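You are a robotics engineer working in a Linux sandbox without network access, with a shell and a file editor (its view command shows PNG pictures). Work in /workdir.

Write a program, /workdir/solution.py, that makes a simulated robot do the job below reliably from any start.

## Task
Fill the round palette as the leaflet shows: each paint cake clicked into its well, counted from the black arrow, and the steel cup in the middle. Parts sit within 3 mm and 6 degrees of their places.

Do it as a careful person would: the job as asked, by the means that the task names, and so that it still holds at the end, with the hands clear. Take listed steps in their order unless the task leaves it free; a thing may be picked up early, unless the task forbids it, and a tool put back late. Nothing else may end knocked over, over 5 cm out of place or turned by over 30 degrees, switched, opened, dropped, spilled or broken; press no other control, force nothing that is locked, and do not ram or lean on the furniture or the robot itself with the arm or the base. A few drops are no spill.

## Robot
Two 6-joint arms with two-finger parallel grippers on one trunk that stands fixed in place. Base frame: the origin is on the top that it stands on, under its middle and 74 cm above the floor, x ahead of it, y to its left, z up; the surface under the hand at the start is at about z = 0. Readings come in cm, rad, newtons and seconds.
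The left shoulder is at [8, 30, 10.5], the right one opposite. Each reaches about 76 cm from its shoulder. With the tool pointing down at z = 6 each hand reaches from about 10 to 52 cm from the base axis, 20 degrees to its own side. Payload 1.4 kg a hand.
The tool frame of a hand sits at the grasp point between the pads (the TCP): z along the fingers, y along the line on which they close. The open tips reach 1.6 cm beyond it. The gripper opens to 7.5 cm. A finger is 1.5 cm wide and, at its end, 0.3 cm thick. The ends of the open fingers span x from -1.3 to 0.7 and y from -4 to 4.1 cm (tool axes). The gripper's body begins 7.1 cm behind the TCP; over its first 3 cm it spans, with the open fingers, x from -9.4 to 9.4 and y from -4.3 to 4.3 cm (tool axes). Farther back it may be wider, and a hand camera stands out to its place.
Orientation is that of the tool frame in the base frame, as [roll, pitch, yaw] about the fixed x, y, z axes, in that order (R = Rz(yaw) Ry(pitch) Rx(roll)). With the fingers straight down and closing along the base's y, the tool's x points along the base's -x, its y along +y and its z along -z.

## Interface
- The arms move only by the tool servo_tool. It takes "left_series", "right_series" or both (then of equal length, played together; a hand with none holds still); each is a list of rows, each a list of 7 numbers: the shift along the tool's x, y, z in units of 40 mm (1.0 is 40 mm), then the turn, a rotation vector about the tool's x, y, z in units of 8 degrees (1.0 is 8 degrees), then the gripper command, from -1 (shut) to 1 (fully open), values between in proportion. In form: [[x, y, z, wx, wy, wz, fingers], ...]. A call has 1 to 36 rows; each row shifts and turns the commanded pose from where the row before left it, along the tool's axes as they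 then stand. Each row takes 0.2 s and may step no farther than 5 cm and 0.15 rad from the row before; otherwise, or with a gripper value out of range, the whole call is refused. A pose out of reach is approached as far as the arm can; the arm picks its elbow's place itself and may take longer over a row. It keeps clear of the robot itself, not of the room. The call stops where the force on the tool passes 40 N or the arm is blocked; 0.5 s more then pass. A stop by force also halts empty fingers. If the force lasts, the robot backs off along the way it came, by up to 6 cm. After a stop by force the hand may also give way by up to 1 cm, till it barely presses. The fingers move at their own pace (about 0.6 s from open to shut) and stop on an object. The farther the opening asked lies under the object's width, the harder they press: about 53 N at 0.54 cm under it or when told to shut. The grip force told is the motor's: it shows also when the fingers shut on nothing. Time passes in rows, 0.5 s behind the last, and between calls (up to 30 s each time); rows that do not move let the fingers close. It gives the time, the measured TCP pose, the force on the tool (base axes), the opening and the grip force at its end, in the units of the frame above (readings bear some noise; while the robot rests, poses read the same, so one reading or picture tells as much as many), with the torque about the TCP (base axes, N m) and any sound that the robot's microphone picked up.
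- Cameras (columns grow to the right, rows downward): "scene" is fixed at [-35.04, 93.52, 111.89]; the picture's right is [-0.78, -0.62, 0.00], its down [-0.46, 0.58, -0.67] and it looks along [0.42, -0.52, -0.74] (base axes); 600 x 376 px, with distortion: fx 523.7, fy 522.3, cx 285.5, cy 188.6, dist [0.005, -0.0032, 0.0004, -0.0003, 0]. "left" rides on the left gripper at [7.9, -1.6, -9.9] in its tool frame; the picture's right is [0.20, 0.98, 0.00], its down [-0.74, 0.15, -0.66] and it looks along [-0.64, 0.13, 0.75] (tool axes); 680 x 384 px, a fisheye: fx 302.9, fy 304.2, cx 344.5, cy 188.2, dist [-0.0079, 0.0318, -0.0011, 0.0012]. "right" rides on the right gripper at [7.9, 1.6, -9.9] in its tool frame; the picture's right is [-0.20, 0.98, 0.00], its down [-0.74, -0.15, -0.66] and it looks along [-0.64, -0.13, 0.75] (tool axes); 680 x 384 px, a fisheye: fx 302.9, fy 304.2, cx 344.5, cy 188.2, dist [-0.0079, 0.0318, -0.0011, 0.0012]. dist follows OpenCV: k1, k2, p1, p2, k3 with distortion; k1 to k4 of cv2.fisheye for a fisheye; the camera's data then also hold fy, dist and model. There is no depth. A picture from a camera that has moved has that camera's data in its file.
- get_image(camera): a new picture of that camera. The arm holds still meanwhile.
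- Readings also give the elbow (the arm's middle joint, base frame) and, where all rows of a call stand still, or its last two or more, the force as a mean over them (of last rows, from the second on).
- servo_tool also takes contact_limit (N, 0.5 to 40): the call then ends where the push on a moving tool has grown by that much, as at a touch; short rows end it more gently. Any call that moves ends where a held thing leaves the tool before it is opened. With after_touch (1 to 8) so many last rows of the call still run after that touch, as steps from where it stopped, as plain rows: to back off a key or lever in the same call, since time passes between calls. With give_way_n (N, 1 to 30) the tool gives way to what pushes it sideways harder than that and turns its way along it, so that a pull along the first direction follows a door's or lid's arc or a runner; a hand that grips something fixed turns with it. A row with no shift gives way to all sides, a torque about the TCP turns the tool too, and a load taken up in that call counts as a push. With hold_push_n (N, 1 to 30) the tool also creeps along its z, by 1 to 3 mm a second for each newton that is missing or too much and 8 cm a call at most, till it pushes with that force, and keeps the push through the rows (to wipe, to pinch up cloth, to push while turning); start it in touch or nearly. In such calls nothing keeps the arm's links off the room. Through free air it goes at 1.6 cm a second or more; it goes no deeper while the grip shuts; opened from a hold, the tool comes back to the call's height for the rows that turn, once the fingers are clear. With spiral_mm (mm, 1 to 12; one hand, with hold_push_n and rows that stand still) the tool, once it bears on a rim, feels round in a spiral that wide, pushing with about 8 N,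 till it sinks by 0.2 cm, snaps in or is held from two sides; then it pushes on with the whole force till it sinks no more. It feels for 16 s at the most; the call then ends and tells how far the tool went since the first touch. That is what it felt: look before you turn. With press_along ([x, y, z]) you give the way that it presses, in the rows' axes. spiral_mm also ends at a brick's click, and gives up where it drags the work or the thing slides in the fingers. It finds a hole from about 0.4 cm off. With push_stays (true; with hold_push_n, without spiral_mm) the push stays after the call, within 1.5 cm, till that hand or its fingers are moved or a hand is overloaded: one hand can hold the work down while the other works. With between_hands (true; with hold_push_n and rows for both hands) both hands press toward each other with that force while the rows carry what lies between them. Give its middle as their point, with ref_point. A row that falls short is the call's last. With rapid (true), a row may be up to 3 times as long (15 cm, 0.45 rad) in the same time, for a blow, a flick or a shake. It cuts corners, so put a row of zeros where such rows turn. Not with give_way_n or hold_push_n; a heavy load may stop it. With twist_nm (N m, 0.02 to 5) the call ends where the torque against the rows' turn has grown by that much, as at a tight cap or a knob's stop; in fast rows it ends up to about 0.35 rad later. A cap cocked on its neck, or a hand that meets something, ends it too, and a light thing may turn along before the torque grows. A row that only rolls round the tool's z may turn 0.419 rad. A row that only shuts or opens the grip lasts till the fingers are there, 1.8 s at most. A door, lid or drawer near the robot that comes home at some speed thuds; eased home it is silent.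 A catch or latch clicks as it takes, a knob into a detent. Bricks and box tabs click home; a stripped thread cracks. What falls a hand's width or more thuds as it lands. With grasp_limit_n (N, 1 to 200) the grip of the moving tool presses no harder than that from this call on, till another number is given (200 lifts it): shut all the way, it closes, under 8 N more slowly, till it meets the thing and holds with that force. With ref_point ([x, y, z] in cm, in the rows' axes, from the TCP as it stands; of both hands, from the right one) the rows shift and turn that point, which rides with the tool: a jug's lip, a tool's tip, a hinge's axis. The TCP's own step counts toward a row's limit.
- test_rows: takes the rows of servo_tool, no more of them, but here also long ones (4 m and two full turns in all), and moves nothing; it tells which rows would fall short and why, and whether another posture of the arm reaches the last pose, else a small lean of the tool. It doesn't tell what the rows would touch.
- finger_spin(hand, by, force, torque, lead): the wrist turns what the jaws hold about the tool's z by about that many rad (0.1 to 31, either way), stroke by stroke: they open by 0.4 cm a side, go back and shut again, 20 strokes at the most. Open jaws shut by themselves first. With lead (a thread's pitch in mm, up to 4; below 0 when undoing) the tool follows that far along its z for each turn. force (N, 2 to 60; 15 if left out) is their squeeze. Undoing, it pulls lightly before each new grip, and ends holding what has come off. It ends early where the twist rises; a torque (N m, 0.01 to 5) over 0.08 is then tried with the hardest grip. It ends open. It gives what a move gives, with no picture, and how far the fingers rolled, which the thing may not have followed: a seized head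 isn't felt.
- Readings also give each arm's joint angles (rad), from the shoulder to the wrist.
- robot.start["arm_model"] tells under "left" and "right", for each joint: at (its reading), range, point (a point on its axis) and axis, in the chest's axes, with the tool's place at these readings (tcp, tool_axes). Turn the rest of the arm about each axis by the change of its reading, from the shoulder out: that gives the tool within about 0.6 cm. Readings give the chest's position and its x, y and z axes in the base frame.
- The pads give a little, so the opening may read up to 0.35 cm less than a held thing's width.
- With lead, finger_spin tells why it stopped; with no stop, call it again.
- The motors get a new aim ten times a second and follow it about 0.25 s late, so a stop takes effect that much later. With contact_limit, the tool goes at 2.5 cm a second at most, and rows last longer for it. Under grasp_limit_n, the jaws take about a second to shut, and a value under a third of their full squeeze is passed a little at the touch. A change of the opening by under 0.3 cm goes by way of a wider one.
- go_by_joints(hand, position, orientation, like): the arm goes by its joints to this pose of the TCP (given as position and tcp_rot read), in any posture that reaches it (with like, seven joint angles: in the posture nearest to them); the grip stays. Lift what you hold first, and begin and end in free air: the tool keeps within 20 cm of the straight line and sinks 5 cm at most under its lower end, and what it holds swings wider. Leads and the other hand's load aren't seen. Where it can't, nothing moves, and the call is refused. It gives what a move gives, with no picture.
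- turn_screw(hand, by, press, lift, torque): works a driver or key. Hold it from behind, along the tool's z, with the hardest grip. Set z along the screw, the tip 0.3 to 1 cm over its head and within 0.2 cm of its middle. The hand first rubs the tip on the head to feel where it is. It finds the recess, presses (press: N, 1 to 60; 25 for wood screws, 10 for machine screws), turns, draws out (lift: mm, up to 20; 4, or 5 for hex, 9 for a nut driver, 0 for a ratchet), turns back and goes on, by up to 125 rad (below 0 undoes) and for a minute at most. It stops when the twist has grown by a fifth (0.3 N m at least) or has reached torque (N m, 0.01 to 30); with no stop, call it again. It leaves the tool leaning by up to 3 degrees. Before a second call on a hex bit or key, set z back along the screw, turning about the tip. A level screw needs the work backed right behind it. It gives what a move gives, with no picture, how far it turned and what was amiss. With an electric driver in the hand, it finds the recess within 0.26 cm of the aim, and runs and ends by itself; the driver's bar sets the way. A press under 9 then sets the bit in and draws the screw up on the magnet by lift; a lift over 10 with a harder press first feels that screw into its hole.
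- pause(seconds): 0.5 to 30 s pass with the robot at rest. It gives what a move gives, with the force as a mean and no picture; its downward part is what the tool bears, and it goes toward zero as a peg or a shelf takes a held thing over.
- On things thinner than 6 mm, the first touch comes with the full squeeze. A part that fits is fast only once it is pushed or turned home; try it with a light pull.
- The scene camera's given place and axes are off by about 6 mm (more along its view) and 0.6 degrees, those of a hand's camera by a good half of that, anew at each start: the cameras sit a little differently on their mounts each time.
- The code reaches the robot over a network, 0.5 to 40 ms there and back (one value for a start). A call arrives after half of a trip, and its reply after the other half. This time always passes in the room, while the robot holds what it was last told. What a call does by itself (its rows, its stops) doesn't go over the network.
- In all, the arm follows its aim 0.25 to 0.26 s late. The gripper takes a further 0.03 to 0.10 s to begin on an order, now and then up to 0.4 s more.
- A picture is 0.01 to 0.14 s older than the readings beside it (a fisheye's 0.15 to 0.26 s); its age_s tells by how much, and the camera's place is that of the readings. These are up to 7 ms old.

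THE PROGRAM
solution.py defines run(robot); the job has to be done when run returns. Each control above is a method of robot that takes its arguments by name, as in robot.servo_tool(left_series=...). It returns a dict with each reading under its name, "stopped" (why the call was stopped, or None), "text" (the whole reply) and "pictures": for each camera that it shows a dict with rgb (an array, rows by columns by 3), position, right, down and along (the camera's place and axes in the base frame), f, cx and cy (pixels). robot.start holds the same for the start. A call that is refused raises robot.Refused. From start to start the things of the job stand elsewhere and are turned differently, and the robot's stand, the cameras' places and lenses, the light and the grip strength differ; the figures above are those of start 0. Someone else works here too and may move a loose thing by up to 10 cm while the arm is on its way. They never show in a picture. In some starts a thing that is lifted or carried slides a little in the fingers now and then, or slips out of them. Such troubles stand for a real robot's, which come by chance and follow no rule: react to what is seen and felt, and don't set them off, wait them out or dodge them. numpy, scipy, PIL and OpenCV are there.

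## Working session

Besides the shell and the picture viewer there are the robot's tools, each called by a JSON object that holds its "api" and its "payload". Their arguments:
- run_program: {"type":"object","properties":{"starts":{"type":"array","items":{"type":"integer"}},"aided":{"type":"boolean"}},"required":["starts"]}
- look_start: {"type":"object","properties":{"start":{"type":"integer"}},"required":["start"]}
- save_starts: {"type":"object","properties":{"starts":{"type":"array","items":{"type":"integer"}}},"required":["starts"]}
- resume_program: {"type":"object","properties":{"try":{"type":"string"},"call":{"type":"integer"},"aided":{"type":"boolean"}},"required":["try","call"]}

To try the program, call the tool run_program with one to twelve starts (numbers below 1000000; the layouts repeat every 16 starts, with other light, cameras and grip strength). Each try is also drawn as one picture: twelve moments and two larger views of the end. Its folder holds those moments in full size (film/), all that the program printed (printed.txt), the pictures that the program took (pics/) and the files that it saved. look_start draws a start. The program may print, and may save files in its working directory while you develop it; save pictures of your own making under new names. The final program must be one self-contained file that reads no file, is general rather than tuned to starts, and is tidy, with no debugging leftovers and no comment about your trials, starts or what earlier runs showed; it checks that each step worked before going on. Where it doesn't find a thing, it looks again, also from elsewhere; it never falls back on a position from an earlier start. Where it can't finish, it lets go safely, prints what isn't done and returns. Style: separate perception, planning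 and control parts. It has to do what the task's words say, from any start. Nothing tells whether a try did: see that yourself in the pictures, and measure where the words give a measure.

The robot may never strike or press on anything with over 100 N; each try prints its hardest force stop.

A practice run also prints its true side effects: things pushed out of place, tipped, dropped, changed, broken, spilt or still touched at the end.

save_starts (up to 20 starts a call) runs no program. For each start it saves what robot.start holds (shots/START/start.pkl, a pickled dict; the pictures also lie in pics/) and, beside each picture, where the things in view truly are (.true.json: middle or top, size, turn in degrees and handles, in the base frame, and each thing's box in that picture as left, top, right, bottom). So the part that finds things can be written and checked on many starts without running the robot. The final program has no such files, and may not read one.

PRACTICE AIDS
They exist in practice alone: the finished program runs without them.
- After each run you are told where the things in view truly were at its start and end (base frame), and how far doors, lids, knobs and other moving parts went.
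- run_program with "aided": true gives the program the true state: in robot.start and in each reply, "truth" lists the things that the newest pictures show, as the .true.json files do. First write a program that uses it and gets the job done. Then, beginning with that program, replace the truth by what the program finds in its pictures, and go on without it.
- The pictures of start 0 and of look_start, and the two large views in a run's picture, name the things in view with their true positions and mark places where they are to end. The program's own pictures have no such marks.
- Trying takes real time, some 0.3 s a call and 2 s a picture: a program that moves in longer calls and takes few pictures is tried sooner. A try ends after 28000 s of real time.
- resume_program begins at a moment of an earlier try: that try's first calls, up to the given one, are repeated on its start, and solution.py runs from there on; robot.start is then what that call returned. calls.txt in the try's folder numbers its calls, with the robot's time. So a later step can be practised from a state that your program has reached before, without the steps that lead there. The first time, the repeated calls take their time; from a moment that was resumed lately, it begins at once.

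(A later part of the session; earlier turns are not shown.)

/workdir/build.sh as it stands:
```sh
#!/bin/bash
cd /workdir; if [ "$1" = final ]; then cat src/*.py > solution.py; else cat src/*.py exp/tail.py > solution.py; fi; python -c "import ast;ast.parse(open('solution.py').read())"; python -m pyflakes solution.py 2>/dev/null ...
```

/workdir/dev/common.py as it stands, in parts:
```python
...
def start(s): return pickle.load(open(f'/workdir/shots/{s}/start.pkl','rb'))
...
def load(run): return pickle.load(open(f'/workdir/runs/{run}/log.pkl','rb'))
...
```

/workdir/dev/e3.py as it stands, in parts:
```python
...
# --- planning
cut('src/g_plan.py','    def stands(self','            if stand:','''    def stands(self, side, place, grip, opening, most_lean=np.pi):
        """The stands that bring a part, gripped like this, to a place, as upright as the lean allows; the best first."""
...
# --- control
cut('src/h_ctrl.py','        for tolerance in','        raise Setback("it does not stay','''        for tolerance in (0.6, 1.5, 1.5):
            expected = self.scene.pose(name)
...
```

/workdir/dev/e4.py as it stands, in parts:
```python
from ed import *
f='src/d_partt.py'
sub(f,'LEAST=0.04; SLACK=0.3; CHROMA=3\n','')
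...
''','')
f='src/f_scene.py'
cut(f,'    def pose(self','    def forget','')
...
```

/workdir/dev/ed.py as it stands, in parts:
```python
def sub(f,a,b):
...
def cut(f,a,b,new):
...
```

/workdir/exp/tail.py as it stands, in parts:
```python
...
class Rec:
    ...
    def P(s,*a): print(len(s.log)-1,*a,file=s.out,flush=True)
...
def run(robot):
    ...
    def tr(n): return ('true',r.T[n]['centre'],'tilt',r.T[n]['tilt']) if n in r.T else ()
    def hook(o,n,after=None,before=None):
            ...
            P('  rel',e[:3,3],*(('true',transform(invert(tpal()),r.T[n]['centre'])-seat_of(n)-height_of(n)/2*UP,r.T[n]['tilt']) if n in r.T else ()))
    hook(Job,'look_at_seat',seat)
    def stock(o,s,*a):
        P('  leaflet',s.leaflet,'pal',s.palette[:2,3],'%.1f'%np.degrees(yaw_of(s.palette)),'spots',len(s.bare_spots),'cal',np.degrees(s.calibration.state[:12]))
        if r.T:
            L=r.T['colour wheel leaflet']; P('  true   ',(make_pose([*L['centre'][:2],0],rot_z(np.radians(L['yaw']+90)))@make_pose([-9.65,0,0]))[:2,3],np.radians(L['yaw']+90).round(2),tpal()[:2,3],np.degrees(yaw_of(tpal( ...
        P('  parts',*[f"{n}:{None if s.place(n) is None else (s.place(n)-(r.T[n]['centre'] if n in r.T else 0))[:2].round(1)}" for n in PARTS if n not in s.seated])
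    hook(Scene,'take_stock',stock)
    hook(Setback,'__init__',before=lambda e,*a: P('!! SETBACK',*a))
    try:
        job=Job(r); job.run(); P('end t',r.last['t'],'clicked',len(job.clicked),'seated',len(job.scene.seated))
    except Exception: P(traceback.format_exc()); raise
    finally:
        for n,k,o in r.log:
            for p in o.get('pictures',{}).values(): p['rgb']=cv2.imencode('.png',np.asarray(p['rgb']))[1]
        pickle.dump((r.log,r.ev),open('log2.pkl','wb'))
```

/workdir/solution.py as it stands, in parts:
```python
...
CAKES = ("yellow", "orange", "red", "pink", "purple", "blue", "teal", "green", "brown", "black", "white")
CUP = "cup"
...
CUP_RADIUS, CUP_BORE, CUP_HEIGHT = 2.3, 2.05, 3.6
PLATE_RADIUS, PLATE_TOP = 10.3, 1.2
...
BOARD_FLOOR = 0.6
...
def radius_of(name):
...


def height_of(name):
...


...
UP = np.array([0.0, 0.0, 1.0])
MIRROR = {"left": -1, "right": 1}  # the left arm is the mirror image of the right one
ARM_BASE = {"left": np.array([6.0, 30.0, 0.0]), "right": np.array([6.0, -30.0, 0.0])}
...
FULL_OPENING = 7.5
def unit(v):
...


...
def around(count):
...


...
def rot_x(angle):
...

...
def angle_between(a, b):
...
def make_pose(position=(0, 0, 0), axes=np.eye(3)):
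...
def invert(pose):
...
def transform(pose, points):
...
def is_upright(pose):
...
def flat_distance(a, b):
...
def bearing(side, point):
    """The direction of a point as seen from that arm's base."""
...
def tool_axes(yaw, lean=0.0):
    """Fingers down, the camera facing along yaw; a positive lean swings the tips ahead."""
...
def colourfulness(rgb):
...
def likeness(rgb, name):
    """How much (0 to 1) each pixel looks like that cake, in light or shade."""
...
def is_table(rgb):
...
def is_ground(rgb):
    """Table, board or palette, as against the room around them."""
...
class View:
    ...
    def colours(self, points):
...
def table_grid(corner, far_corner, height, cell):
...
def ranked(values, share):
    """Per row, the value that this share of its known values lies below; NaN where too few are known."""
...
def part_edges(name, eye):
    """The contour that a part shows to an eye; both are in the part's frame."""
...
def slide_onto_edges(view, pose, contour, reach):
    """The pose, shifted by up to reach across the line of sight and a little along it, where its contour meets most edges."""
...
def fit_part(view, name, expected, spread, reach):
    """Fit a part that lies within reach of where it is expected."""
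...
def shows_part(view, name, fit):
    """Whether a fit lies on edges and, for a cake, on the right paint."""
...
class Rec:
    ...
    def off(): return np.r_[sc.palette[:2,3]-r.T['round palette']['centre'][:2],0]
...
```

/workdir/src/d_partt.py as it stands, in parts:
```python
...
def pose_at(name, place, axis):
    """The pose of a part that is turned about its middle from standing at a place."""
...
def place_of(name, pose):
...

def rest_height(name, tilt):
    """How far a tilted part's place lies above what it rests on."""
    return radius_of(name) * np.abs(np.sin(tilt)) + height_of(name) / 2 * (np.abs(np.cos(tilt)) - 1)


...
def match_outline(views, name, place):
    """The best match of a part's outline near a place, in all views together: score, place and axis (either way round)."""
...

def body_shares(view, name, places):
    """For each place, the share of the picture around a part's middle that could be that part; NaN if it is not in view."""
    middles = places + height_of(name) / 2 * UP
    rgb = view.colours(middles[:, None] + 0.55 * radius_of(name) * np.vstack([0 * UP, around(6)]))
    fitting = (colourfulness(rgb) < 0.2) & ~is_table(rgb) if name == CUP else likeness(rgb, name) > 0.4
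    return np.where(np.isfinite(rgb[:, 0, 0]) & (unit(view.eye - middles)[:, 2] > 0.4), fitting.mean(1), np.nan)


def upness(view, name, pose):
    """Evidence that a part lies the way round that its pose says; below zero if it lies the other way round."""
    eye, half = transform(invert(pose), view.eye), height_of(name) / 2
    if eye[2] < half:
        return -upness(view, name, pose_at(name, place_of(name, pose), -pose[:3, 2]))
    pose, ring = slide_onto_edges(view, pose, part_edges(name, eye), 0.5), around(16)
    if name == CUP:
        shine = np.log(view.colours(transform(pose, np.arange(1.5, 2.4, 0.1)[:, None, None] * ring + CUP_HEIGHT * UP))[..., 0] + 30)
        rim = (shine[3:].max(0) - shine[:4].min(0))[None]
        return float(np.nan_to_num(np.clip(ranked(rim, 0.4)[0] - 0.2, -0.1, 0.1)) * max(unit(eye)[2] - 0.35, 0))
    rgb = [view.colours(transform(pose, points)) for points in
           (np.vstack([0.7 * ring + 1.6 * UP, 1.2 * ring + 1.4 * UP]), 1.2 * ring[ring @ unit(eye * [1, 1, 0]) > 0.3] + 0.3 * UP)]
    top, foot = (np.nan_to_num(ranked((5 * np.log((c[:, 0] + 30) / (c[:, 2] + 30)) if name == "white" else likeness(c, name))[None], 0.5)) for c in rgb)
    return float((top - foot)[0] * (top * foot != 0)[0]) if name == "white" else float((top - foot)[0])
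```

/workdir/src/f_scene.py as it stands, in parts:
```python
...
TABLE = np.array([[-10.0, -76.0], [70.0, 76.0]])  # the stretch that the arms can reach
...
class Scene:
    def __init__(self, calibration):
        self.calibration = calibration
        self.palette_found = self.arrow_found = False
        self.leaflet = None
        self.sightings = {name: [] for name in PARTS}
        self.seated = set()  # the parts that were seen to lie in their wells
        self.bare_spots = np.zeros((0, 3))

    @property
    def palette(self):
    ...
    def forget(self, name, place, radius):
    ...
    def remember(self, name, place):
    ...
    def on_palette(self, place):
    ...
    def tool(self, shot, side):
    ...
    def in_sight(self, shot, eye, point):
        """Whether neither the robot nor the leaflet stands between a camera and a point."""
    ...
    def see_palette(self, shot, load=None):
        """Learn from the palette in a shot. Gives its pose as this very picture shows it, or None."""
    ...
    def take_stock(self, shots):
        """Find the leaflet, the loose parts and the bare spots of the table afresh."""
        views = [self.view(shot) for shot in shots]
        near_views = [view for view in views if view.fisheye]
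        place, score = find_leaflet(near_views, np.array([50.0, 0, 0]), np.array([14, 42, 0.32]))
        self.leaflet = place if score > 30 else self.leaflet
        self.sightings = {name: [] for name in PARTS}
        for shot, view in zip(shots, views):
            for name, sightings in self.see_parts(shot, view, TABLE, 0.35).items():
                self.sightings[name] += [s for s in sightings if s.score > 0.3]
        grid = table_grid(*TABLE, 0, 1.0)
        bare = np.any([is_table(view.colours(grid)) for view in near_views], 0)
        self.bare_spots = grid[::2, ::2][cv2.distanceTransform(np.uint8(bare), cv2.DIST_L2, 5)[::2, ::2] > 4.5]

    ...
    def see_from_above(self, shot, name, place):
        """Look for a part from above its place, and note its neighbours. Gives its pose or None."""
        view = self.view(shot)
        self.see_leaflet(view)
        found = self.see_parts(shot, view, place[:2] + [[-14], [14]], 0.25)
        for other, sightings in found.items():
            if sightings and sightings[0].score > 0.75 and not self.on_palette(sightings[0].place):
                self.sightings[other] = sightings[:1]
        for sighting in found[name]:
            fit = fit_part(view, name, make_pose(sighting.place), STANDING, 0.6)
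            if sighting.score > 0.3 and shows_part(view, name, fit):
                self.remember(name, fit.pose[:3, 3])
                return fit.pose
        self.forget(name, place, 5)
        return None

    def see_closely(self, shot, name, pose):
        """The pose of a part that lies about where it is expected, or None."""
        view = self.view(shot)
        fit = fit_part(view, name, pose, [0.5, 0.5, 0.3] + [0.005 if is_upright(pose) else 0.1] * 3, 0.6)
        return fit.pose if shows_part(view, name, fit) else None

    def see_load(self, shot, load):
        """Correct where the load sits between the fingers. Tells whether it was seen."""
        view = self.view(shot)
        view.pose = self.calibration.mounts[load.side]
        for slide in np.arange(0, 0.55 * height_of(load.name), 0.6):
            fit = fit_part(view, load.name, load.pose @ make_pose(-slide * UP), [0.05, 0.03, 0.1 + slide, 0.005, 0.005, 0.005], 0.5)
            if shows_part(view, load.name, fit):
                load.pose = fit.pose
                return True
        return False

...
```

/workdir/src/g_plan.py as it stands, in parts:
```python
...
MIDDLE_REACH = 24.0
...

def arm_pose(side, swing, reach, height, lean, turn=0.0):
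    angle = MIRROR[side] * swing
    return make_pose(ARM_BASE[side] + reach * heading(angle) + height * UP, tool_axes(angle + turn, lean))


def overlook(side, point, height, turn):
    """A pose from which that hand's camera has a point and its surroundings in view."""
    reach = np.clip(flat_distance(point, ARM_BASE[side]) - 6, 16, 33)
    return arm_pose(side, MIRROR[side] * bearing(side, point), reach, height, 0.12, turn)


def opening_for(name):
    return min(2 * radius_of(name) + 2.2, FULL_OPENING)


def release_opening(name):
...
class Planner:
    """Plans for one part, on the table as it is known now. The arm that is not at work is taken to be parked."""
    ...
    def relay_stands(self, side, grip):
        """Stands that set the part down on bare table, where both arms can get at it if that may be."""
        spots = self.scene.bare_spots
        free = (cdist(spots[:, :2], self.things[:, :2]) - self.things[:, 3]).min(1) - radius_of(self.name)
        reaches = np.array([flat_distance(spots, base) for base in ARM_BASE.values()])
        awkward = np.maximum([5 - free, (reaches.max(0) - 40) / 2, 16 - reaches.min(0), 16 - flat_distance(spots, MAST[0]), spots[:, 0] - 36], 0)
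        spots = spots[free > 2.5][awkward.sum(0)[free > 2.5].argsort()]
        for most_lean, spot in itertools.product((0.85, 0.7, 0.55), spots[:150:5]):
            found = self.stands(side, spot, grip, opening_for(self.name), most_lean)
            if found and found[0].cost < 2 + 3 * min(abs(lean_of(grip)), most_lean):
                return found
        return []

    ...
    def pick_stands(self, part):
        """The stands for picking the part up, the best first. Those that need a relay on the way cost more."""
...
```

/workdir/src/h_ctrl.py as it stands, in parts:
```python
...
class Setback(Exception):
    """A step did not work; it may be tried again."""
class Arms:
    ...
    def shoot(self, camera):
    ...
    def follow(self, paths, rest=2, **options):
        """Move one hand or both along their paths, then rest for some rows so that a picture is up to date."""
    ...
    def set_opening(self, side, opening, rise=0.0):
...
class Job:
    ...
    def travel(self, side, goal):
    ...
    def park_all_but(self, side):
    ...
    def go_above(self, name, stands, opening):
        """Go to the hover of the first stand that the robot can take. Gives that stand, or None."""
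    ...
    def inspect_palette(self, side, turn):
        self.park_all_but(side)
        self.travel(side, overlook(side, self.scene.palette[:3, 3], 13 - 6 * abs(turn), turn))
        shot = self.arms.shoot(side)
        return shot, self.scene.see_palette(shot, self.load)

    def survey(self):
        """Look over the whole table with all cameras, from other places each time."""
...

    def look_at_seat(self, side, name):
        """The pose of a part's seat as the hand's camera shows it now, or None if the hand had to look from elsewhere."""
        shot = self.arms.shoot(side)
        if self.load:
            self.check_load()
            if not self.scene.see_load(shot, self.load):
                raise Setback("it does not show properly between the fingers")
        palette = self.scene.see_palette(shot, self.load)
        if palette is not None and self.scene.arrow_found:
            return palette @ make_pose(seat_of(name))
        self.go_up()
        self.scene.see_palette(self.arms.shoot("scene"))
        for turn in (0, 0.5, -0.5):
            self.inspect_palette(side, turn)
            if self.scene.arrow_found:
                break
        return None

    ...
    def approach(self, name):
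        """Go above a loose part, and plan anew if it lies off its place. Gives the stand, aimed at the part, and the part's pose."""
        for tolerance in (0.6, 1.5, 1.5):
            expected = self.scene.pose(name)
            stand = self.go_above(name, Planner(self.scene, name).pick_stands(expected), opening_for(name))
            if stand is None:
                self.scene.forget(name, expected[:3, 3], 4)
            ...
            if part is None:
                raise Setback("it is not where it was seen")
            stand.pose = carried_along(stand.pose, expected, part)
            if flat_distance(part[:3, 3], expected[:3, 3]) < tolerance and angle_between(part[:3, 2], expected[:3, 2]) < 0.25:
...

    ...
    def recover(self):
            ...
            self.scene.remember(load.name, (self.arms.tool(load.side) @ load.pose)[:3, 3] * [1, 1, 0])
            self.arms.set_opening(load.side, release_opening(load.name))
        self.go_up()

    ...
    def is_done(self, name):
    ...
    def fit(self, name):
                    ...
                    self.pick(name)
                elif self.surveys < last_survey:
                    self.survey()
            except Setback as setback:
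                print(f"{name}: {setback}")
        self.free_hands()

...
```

```bash
cd /workdir && cat exp/drop.py dev/t_tum2.py dev/dsum.py dev/ed.py dev/summ.sh dev/sol.py
```

```text
# ---- practice harness: drop parts on purpose, then recover them with the help of the truth
def drop_run(self):
    r=self.arms.robot; P=r.P; A=self.arms; sc=self.scene
    self.survey(); rng=np.random.default_rng(int(abs(r.T['cup']['centre'][0])*100+r.start['left_position'][0]*100))
    def off(): return np.r_[sc.palette[:2,3]-r.T['round palette']['centre'][:2],0]
    def tplace(n): return np.array(r.T[n]['centre'])+off()-height_of(n)/2*UP
    orig=Scene.see_from_above
    def sfa(s,shot,name,place):
        p=tplace(name)
        if r.T[name]['tilt']<8:
            o=orig(s,shot,name,p)
            if o is None: s.remember(name,p)
            return o
        v=s.view(shot); sco,q,a=match_outline(v,name,p); f=fit_tumbled(v,name,q,a); P('  tumbled %.2f'%sco,'upness %.2f'%upness(v,name,f.pose)); shows_part(v,name,f)
        if f.seen<25 or sco<.2: s.remember(name,p); return None
        s.remember(name,place_of(name,f.pose),f.pose[:3,2]); return f.pose
    Scene.see_from_above=sfa
    for name in ['cup','cup',str(rng.choice(CAKES[:9])),'cup',str(rng.choice(CAKES[9:])),'cup']:
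        dropped=False
        for _ in range(12):
            try:
                self.recover()
                if not self.load:
                    if sc.place(name) is None: sc.remember(name,tplace(name))
                    if dropped and r.T[name]['tilt']<8: break
                    self.pick(name)
                elif self.load.tries_left<=0 or dropped: self.set_down()
                else:
                    side=self.load.side; t=A.tool(side); share=rng.choice([0,0,.3,.6,1])
                    p=t[:3,3]*(1-share)+share*sc.palette[:3,3]; p[2]=rng.uniform(9.5,11.5)
                    self.travel(side,make_pose(p,tool_axes(bearing(side,p)+rng.uniform(-1,1),rng.uniform(.55,1.0))))
                    A.set_opening(side,7.5); self.load=None; dropped=True; sc.remember(name,p*[1,1,0])
                    A.follow({side:[]},rest=8); P('DROPPED',name,p,r.T[name])
                    for turn in (0,.7,-.7):
                        self.travel(side,overlook(side,p,12,turn)); A.shoot(side)
                    A.shoot('scene'); P('LIES',name,r.T[name])
            except Setback as e: pass
        self.free_hands(); P('RESULT',name,r.T[name])
    self.park_all_but(None)
Job.run=drop_run
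from sol import *
import time,built
G={}
for d in tum(): G.setdefault(d['key'],[]).append(d)
cases=[]
for key,L in G.items():
    if key[1]=='cup' and L[0]['centre'][0]<65: cases.append((key[0][9:],L[0]['tilt'],[tview(d) for d in L[:4]],L[0]['centre'],tpal(L[0]['T'])))
S={}
for run,i,shot,v,stretch,cell,seated,pal,leaf,T in stored_views():
    if i==28 and v.fisheye: S.setdefault(run,[run[9:],-1,[],np.array(T['cup']['centre']),pal])[2].append(v)
cases+=list(S.values())
for cfg in sys.argv[1:]:
  built.LEAST,built.SLACK,built.CHROMA=map(float,cfg.split(',')); out=[]; ims=[]; t=time.time()
  for run,tilt,V,c,pal in cases:
    g=table_grid(*TABLE,.3,3.).reshape(-1,3); g[flat_distance(g,pal[:3,3])<10.3,2]=1.5; M=[]
    col=np.array([v.colours(g+3*UP) for v in V]); see=np.isfinite(col[...,0])&np.array([(unit(v.eye-g)[:,2]>.45) for v in V])
    for k,p in enumerate(g):
        W=[v for v,s in zip(V,see[:,k]) if s]
        if len(W)<2: continue
        W=sorted(W,key=lambda v:np.linalg.norm(v.eye-p))[:5]
        ring=np.array([v.colours(p+4.5*around(12)) for v in W]); 
        if is_ground(ring).sum()<.6*np.isfinite(ring[...,0]).sum(): continue
        inner=np.array([v.colours(p+2.5*UP+1.2*around(6)) for v in W])
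        if is_table(inner).sum()>.85*np.isfinite(inner[...,0]).sum(): continue
        s,q,a=match_outline(W,'cup',p); M.append((s-.2/len(W)**.5,q,a,W))
    M.sort(key=lambda m:-m[0]); tr=[m for m in M if flat_distance(m[1],c)<1.5]; fa=[m for m in M if flat_distance(m[1],c)>4]
    out.append((tr[0][0] if tr else 0,fa[0][0]))
    ims.append(cv2.putText(crop(fa[0][3][0],fa[0][1]+1.8*UP,5,140),'%s %.2f n%d'%(run,fa[0][0],len(fa[0][3])),(2,12),0,.4,(255,0,0)))
  o=np.array(out).T; print(cfg,'%.0fs'%(time.time()-t),'margin %.3f'%(o[0]-o[1]).mean(),(o[0]>o[1]).sum(),len(out)); print(o)
sheet(ims,'out/a.png',9)
import sys,re
for d in sys.argv[1:]:
    print('\n---',d,end='')
    for l in open(d+'/out.txt'):
        w=l.split(); i=w[0]
        if 'DROPPED' in l: print('\n',i,'DROP',w[2],re.search(r'\[.*?\]',l)[0],end=' ')
        elif 'LIES' in l or 'RESULT' in l: print(w[1],re.search(r"centre': (\[.*?\])",l)[1],re.search(r"tilt': (\d+)",l)[1],end=' ')
        elif '== pick' in l: print(f'|{i} P{w[-1]}',end=' ')
        elif '== set_down' in l: print('S',end='')
        elif '== survey' in l: print('SURVEY',end=' ')
        elif '  stand' in l: print('(none)' if 'None' in l else f'({w[4]},{w[6]})',end='')
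        elif 'SETBACK' in l: print('!'+' '.join(w[3:])[6:26],end=' ')
def sub(f,a,b):
    f='/workdir/'+f; s=open(f).read(); assert s.count(a)>=1,a; open(f,'w').write(s.replace(a,b))
def cut(f,a,b,new):
    f='/workdir/'+f; s=open(f).read(); i=s.index(a); j=s.index(b,i+1) if b else len(s); open(f,'w').write(s[:i]+new+s[j:])
#!/bin/bash
# short account of a batch of runs
cd /workdir
for d in runs/$1_start*; do echo "--- $d $(grep -h 'end t' $d/out.txt | cut -d' ' -f2-) picks $(grep -c '== pick' $d/out.txt) relays $(grep -c '== set_down' $d/out.txt) press $(grep -c '== press' $d/out.txt) surveys $(grep -c '== survey' $d/out.txt)"; grep -h "SETBACK\|MOVED \(colour\|round\|first\|second\)\|Error\|pop\|thud" $d/out.txt | cut -c1-${2:-130} | head -${3:-12}; grep "does not show in" $d/printed.txt; done
import glob,sys,types
sys.path.insert(0,'/workdir/dev')
src=''.join(open(f).read() for f in sorted(glob.glob('/workdir/src/*.py')))
open('/workdir/out/built.py','w').write(src)
sys.path.insert(0,'/workdir/out')
import built as S
from built import *
from common import start,truth,load,sheet,pickle,json
np.set_printoptions(precision=2,suppress=True,linewidth=190)
def rpose(rep,h): return make_pose(rep[h+'_position'],Rotation.from_euler('xyz',rep[h+'_tcp_rot']).as_matrix())
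def shots(run):
    T={}
    for i,(n,k,o) in enumerate(load(run)):
        if 'left_position' in o: last=o
        for x in o.get('truth',[]): T[x['name'].replace(' paint cake','').replace('steel water ','')]=x
        for c,p in o.get('pictures',{}).items(): yield i,c,p,last,dict(T)
def tpal(T): return make_pose([*T['round palette']['centre'][:2],0],rot_z(np.radians(T['round palette']['yaw']+90)))
def draw(rgb,pts,k=2,gamma=1):
    im=cv2.resize((255*(np.nan_to_num(rgb)/255.)**gamma).astype(np.uint8),None,fx=k,fy=k,interpolation=cv2.INTER_CUBIC)
    for P,col in zip(pts,[(255,0,0),(0,0,255),(0,255,255),(255,0,255)]*9):
        for u in P: cv2.circle(im,tuple(np.round(np.clip(u,-1e4,1e4)*k+(k-1)/2).astype(int).tolist()),1 if k>1 else 0,col,-1)
    return im
def true_views(run):
    """hand views with the camera pose taken from the palette fit and the palette's true pose"""
    mount={}
    for i,c,p,rep,T in shots(run):
        if c=='scene': continue
        tool=rpose(rep,c)
        if c not in mount: mount[c]=find_camera_mount(p,invert(tool)@given_camera_pose(p),rep[c+'_grip_width']).pose
        v=View(p,tool@mount[c]); v.hide(v.silhouette([transform(tool,s) for s in gripper_solids(rep[c+'_grip_width'])],2))
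        tp=tpal(T); r=find_palette(v,(15,-35),(45,35),yaw_of(tp),[],[2,2,.7,.05,.05,.1])
        if r is None or r[0].support<.55 or r[0].seen<250 or flat_distance(r[0].pose[:3,3],tp[:3,3])>4: continue
        v.pose=tp@invert(r[0].pose)@v.pose; v.tool=v.pose@invert(mount[c])
        yield i,c,v,T
def tpart(T,n): return make_pose([*T[n]['centre'][:2],T[n]['foot_top_z'][0]])
def calibrated(run):
    """all views of a run with the poses of the final calibration"""
    S=list(shots(run)); cal=Calibration(given_camera_pose([p for i,c,p,rep,T in S if c=='scene'][0]))
    for i,c,p,rep,T in S:
        if i==0 and c!='scene': cal.mounts[c]=find_camera_mount(p,invert(rpose(rep,c))@given_camera_pose(p),7.5).pose
    cal.relocate_palette(tpal(S[2][4]))
    def mk(c,p,rep):
        rd=None if c=='scene' else rpose(rep,c); v=View(p,cal.camera(c,rd)); v.rd=rd; v.rep=rep; v.raw=p['rgb']
        if rd is not None: v.tool=cal.true_tool(c,rd); v.hide(v.silhouette([transform(v.tool,s) for s in gripper_solids(rep[c+'_grip_width'])],2))
        return v
    for i,c,p,rep,T in S[:16]:
        v=mk(c,p,rep); k=cal.palette(); r=find_palette(v,k[:2,3]-6,k[:2,3]+6,yaw_of(k),[],[2,2,.7,.05,.05,.1])
        if r and r[0].seen>300 and r[0].support>(.35 if c=='scene' else .55): cal.update(c,v.rd,r[0].pose)
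    return cal,[(i,c,mk(c,p,rep),T) for i,c,p,rep,T in S]
def surveys():
    for f in sorted(glob.glob('/workdir/out/00[78]_*.pkl')):
        cal,V,T=pickle.load(open(f,'rb'))
        for i,c,v in V: v.rgb=v.rgb.astype(np.float32)
        yield f.split('start')[-1][:-4],cal,V,T
def crop(v,p,half=5,size=120):
    c=v.project(p); k=size/2/(half*v.pixels_per_cm(np.array(p)))
    return cv2.warpAffine(np.clip(np.nan_to_num(v.rgb),0,255).astype(np.uint8),np.array([[k,0,size/2-k*c[0]],[0,k,size/2-k*c[1]]]),(size,size),flags=cv2.INTER_CUBIC)
class Run:
    """a dev log: pictures by call number, with truth and the fits that the program made"""
    def __init__(s,name):
        s.log,s.ev=pickle.load(open(f'/workdir/runs/{name}/log2.pkl','rb')); s.T=[]; s.rep=[]; T={}; s.name=name
        for n,k,o in s.log:
            if 'left_position' in o: last=o
            for x in o.get('truth',[]): T[x['name'].replace(' paint cake','').replace('steel water ','')]=x
            s.T.append(dict(T)); s.rep.append(last)
        s.cal=calibration_from({c:s.shot(0,c) for c in ('scene','left','right')})
    def shot(s,i,c=None):
        P=s.log[i][2]['pictures']; c=c or list(P)[0]; p=dict(P[c]); p['rgb']=cv2.imdecode(p['rgb'],1)
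        return Shot(c,p,{h:rpose(s.rep[i],h) for h in MIRROR},{h:s.rep[i][h+'_grip_width'] for h in MIRROR})
    def view(s,i,pose=None):
        sh=s.shot(i); v=Scene(s.cal).view(sh); v.raw=sh.picture['rgb']; v.cam=sh.camera
        if pose is not None: v.pose=pose
        if sh.camera!='scene': v.tool=v.pose@invert(s.cal.mounts[sh.camera])
        return v
def overlay(v,n,pose,h=70,k=2,raw=False):
    P=v.project(transform(pose,part_edges(n,transform(invert(pose),v.eye))[:,0])); c=np.int32(P.mean(0))
    im=np.pad(v.raw if raw else np.clip(np.nan_to_num(v.rgb),0,255),((h,h),(h,h),(0,0)))
    return draw(im[c[1]:c[1]+2*h,c[0]:c[0]+2*h],[P-c+h],k)
def stored_views(pat='*'):
    for f in sorted(glob.glob(f'/workdir/out/views_{pat}.pkl')):
        for i,shot,pose,stretch,cell,seated,pal,leaf,T,mounts in pickle.load(open(f,'rb')):
            v=View(shot.picture,pose)
            if shot.camera in MIRROR: v.hide(v.silhouette([transform(pose@invert(mounts[shot.camera]),s) for s in gripper_solids(shot.openings[shot.camera])],2))
            yield f.split('views_')[1][:-4],i,shot,v,stretch,cell,seated,pal,leaf,T
def tum(pat='tum*'):
    return [d for f in sorted(glob.glob(f'/workdir/out/{pat}.pkl')) for d in pickle.load(open(f,'rb'))]
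def tview(d):
    v=View(d['pic'],d['pose']); v.raw=d['pic']['rgb']; v.hide(np.unpackbits(d['hid']).reshape(384,680)); return v
```

```bash
cd /workdir && cat > /tmp/e.py <<'EOF'
import sys; sys.path.insert(0,'dev')
from ed import *
cut('src/d_partt.py','def body_shares',None,'''def body_shares(view, name, places):
    """For each place, the share of the picture around a part's middle that could be that part; NaN if it is not in view."""
    middles = places + height_of(name) / 2 * UP
    rgb = view.colours(middles[:, None] + 0.55 * radius_of(name) * np.vstack([0 * UP, around(6)]))
    fitting = (colourfulness(rgb) < 0.2) & ~is_table(rgb) if name == CUP else likeness(rgb, name) > 0.4
    beside = view.colours(places[:, None] + 2 * radius_of(name) * around(12))
    on_ground = is_ground(beside).sum(1) > 0.5 * np.isfinite(beside[..., 0]).sum(1)
    return np.where(np.isfinite(rgb[:, 0, 0]) & (unit(view.eye - middles)[:, 2] > 0.4), fitting.mean(1) * on_ground, np.nan)


def upness(view, name, pose):
    """Evidence that a part lies the way round that its pose says; below zero if it lies the other way round.

    The cup's upper end shows by its bright rim, a cake's by its paint, which is warmer than its pan even where it is white.
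    """
    eye = transform(invert(pose), view.eye)
    if eye[2] < height_of(name) / 2:
        return -upness(view, name, turned_over(name, pose))
    pose, ring = slide_onto_edges(view, pose, part_edges(name, eye), 0.5), around(16)
    if name == CUP:
        rings = np.arange(1.5, 2.4, 0.1)[:, None, None] * ring + CUP_HEIGHT * UP
        shine = np.log(view.colours(transform(pose, rings))[..., 0] + 30)
        rim = ranked((shine[3:].max(0) - shine[:4].min(0))[None], 0.4)[0]
        return np.nan_to_num(np.clip(rim - 0.2, -0.1, 0.1)) * max(unit(eye)[2] - 0.35, 0)

    def painted(points):
        rgb = view.colours(transform(pose, points))[None]
        return ranked(np.log((rgb[..., 0] + 30) / (rgb[..., 2] + 30)) if name == "white" else likeness(rgb, name), 0.5)[0]

    near_side = ring[ring @ unit(eye * [1, 1, 0]) > 0.3]
    return np.nan_to_num(painted(np.vstack([0.7 * ring + 1.6 * UP, 1.2 * ring + 1.4 * UP])) - painted(1.2 * near_side + 0.3 * UP))


''')
sub('src/d_partt.py','def rest_height','''def turned_over(name, pose):
    return pose @ make_pose(height_of(name) * UP, rot_x(np.pi))


def rest_height''')
sub('src/f_scene.py','''        self.bare_spots = np.zeros((0, 3))
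''','''        self.fallen = set()  # the parts that may lie any way up
        self.bare_spots = np.zeros((0, 3))
''')
sub('src/f_scene.py','''        grid = table_grid(*TABLE, 0, 1.0)
''','''        for name in self.fallen - self.seated:
            self.see_fallen([shot for shot in shots if shot.camera in MIRROR], name, TABLE)
        grid = table_grid(*TABLE, 0, 1.0)
''')
cut('src/f_scene.py','    def see_closely','    def see_load','''    def see_fallen(self, shots, name, stretch):
        """Look in several shots together for a part that may lie any way up. Gives its pose or None."""
        views = [self.view(shot) for shot in shots]
        cells = table_grid(*stretch, BOARD_FLOOR / 2, 1.3 * radius_of(name)).reshape(-1, 3)
        cells[self.on_palette(cells), 2] += PLATE_TOP
        matches = []
        for cell, shares in zip(cells, np.transpose([body_shares(view, name, cells) for view in views])):
            if np.nansum(shares) > 0.15 * np.isfinite(shares).sum():
                near = [view for view, shot, share in zip(views, shots, shares)
                        if np.isfinite(share) and self.in_sight(shot, view.eye, cell + height_of(name) * UP)]
                near = sorted(near, key=lambda view: np.linalg.norm(view.eye - cell))[:5]
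                if len(near) > 1:
                    score, place, axis = match_outline(near, name, cell)
                    matches.append((score - 0.2 / len(near) ** 0.5 - 0.08 * self.on_palette(place), pose_at(name, place, axis), near))
        score, pose, near = max(matches, key=lambda match: match[0], default=(0, None, []))
        if score < 0.3:
            return None
        self.remember(name, place_of(name, pose))
        return pose if sum(upness(view, name, pose) for view in near) > 0 else turned_over(name, pose)

    def see_closely(self, shot, name, pose, reach=0.6):
        """The pose of a part that lies about where it is expected, or None."""
        view = self.view(shot)
        fit = fit_part(view, name, pose, [0.5, 0.5, 0.3] + [0.005 if is_upright(pose) else 0.1] * 3, reach)
        return fit.pose if shows_part(view, name, fit) else None

''')
cut('src/g_plan.py','def overlook','def opening_for','''def overlook(side, point, short, height, lean, turn):
    """A pose, so far short of a point, from which that hand's camera has the point and its surroundings in view."""
    reach = np.clip(flat_distance(point, ARM_BASE[side]) - short, 16, 39 - short)
    return arm_pose(side, MIRROR[side] * bearing(side, point), reach, height, lean, turn)


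''')
sub('src/g_plan.py','''

def arm_pose''','''ROUND_VIEWS = ((6, 13, 0.12, 0), (2, 10, 0.3, 1.1), (-2, 11, -0.1, 0), (2, 10, 0.3, -1.1))  # short of the place, height, lean, turn


def arm_pose''')
sub('src/g_plan.py','''        for most_lean, spot in itertools.product((0.85, 0.7, 0.55), spots[:150:5]):
''','''        for most_lean, spot in [*itertools.product((0.85, 0.7, 0.55), spots[:150:5]), *itertools.product((0.55, 0.15), spots[::12])]:
''')
sub('src/h_ctrl.py','13 - 6 * abs(turn), turn))','6, 13 - 6 * abs(turn), 0.12, turn))')
sub('src/h_ctrl.py','''    def look_at_seat''','''    def look_around(self, name):
        """Look from several sides for a part that has fallen, and follow it if it lies farther off. Gives its pose."""
        for _ in range(3):
            place, shots = self.scene.place(name), []
            side = min(MIRROR, key=lambda side: abs(flat_distance(place, ARM_BASE[side]) - MIDDLE_REACH))
            self.park_all_but(side)
            self.arms.asked_openings[side] = FULL_OPENING
            for view in ROUND_VIEWS:
                with contextlib.suppress(Setback):
                    self.travel(side, overlook(side, place, *view))
                    shots.append(self.arms.shoot(side))
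                    self.scene.see_palette(shots[-1])
            self.scene.forget(name, place, np.inf)
            pose = self.scene.see_fallen(shots, name, place[:2] + [[-20], [20]])
            if pose is None:
                raise Setback("it does not show near where it fell")
            if flat_distance(pose[:3, 3], place) < 6:
                break
        return pose

    def look_at_seat''')
cut('src/h_ctrl.py','        for tolerance in (0.6, 1.5, 1.5):','            stand.pose = carried','''        fallen = name in self.scene.fallen
        for tolerance in (1.5, 1.5) if fallen else (0.6, 1.5, 1.5):
            expected = self.look_around(name) if fallen else make_pose(self.scene.place(name))
            stand = self.go_above(name, Planner(self.scene, name).pick_stands(expected), opening_for(name))
            if stand is None:
                self.scene.forget(name, expected[:3, 3], 4)
                raise Setback("no hand can bring it to its well")
            shot = self.arms.shoot(stand.side)
            part = self.scene.see_closely(shot, name, expected, 1.0) if fallen else self.scene.see_from_above(shot, name, expected[:3, 3])
            if part is None:
                self.scene.forget(name, expected[:3, 3], 5)
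                raise Setback("it is not where it was seen")
''')
sub('src/f_scene.py','''        self.forget(name, place, 5)
''','')
sub('src/h_ctrl.py','''            self.arms.set_opening(load.side, release_opening(load.name))
''','''            self.scene.fallen.add(load.name)
            self.arms.set_opening(load.side, release_opening(load.name))
''')
sub('src/h_ctrl.py','''                elif self.surveys < last_survey:
''','''                elif self.surveys < last_survey:
                    if self.surveys == last_survey - 1:
                        self.scene.fallen.add(name)
''')
EOF
python /tmp/e.py
cat > exp/drop.py <<'EOF'


# ---- practice harness: drop parts on purpose, then let the program recover them
def drop_run(self):
    r=self.arms.robot; P=r.P; A=self.arms; sc=self.scene
    self.survey(); rng=np.random.default_rng(int(abs(r.T['cup']['centre'][0])*100+r.start['left_position'][0]*100))
    ins=Job.insert; todo={}
    def insert(j):
        name=j.load.name
        if todo[name]<=0: return ins(j)
        todo[name]-=1; P('RESULT',name,r.T[name])
        side=self.load.side; t=A.tool(side); share=rng.choice([0,0,.3,.6,1])
        p=t[:3,3]*(1-share)+share*sc.palette[:3,3]; p[2]=rng.uniform(9.,10.5)
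        with contextlib.suppress(Setback): self.travel(side,make_pose(p,tool_axes(bearing(side,p)+rng.uniform(-1,1),rng.uniform(.45,.9))))
        A.set_opening(side,7.5); A.follow({side:[]},rest=8); A.shoot('scene'); P('DROPPED',name,p); P('LIES',name,r.T[name]); raise Again()
    class Again(Exception): pass
    Job.insert=insert
    for name,n in [(str(rng.choice(CAKES[:9])),1),(str(rng.choice(CAKES[9:])),1),('cup',3)]:
        todo[name]=n
        while True:
            try: self.fit(name); break
            except Again: pass
        P('RESULT',name,r.T[name]); P('DONE',name,self.is_done(name))
    self.park_all_but(None)
Job.run=drop_run
EOF
python - <<'EOF'
import sys; sys.path.insert(0,'/workdir/dev')
from ed import *
sub('exp/tail.py',"    hook(Setback","    hook(Scene,'see_fallen',lambda p,s,sh,n,*a: P('  fallen',n,len(sh),*((None,) if p is None else (transform(p,height_of(n)/2*UP),'tilt %.0f'%np.degrees(angle_between(p[:3,2],UP)))),*tr(n)))\n    hook(Setback")
sub('dev/dsum.py',"        elif '== set_down'","        elif 'DONE' in l: print(*w[1:],end=' ')\n        elif '  fallen' in l: print('F-' if 'None' in l else 'F'+w[w.index('tilt')+1],end='')\n        elif '== insert' in l: print('I',end='')\n        elif '== set_down'")
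EOF
./build.sh && cat exp/drop.py >> solution.py
```

```text
1890 solution.py
```

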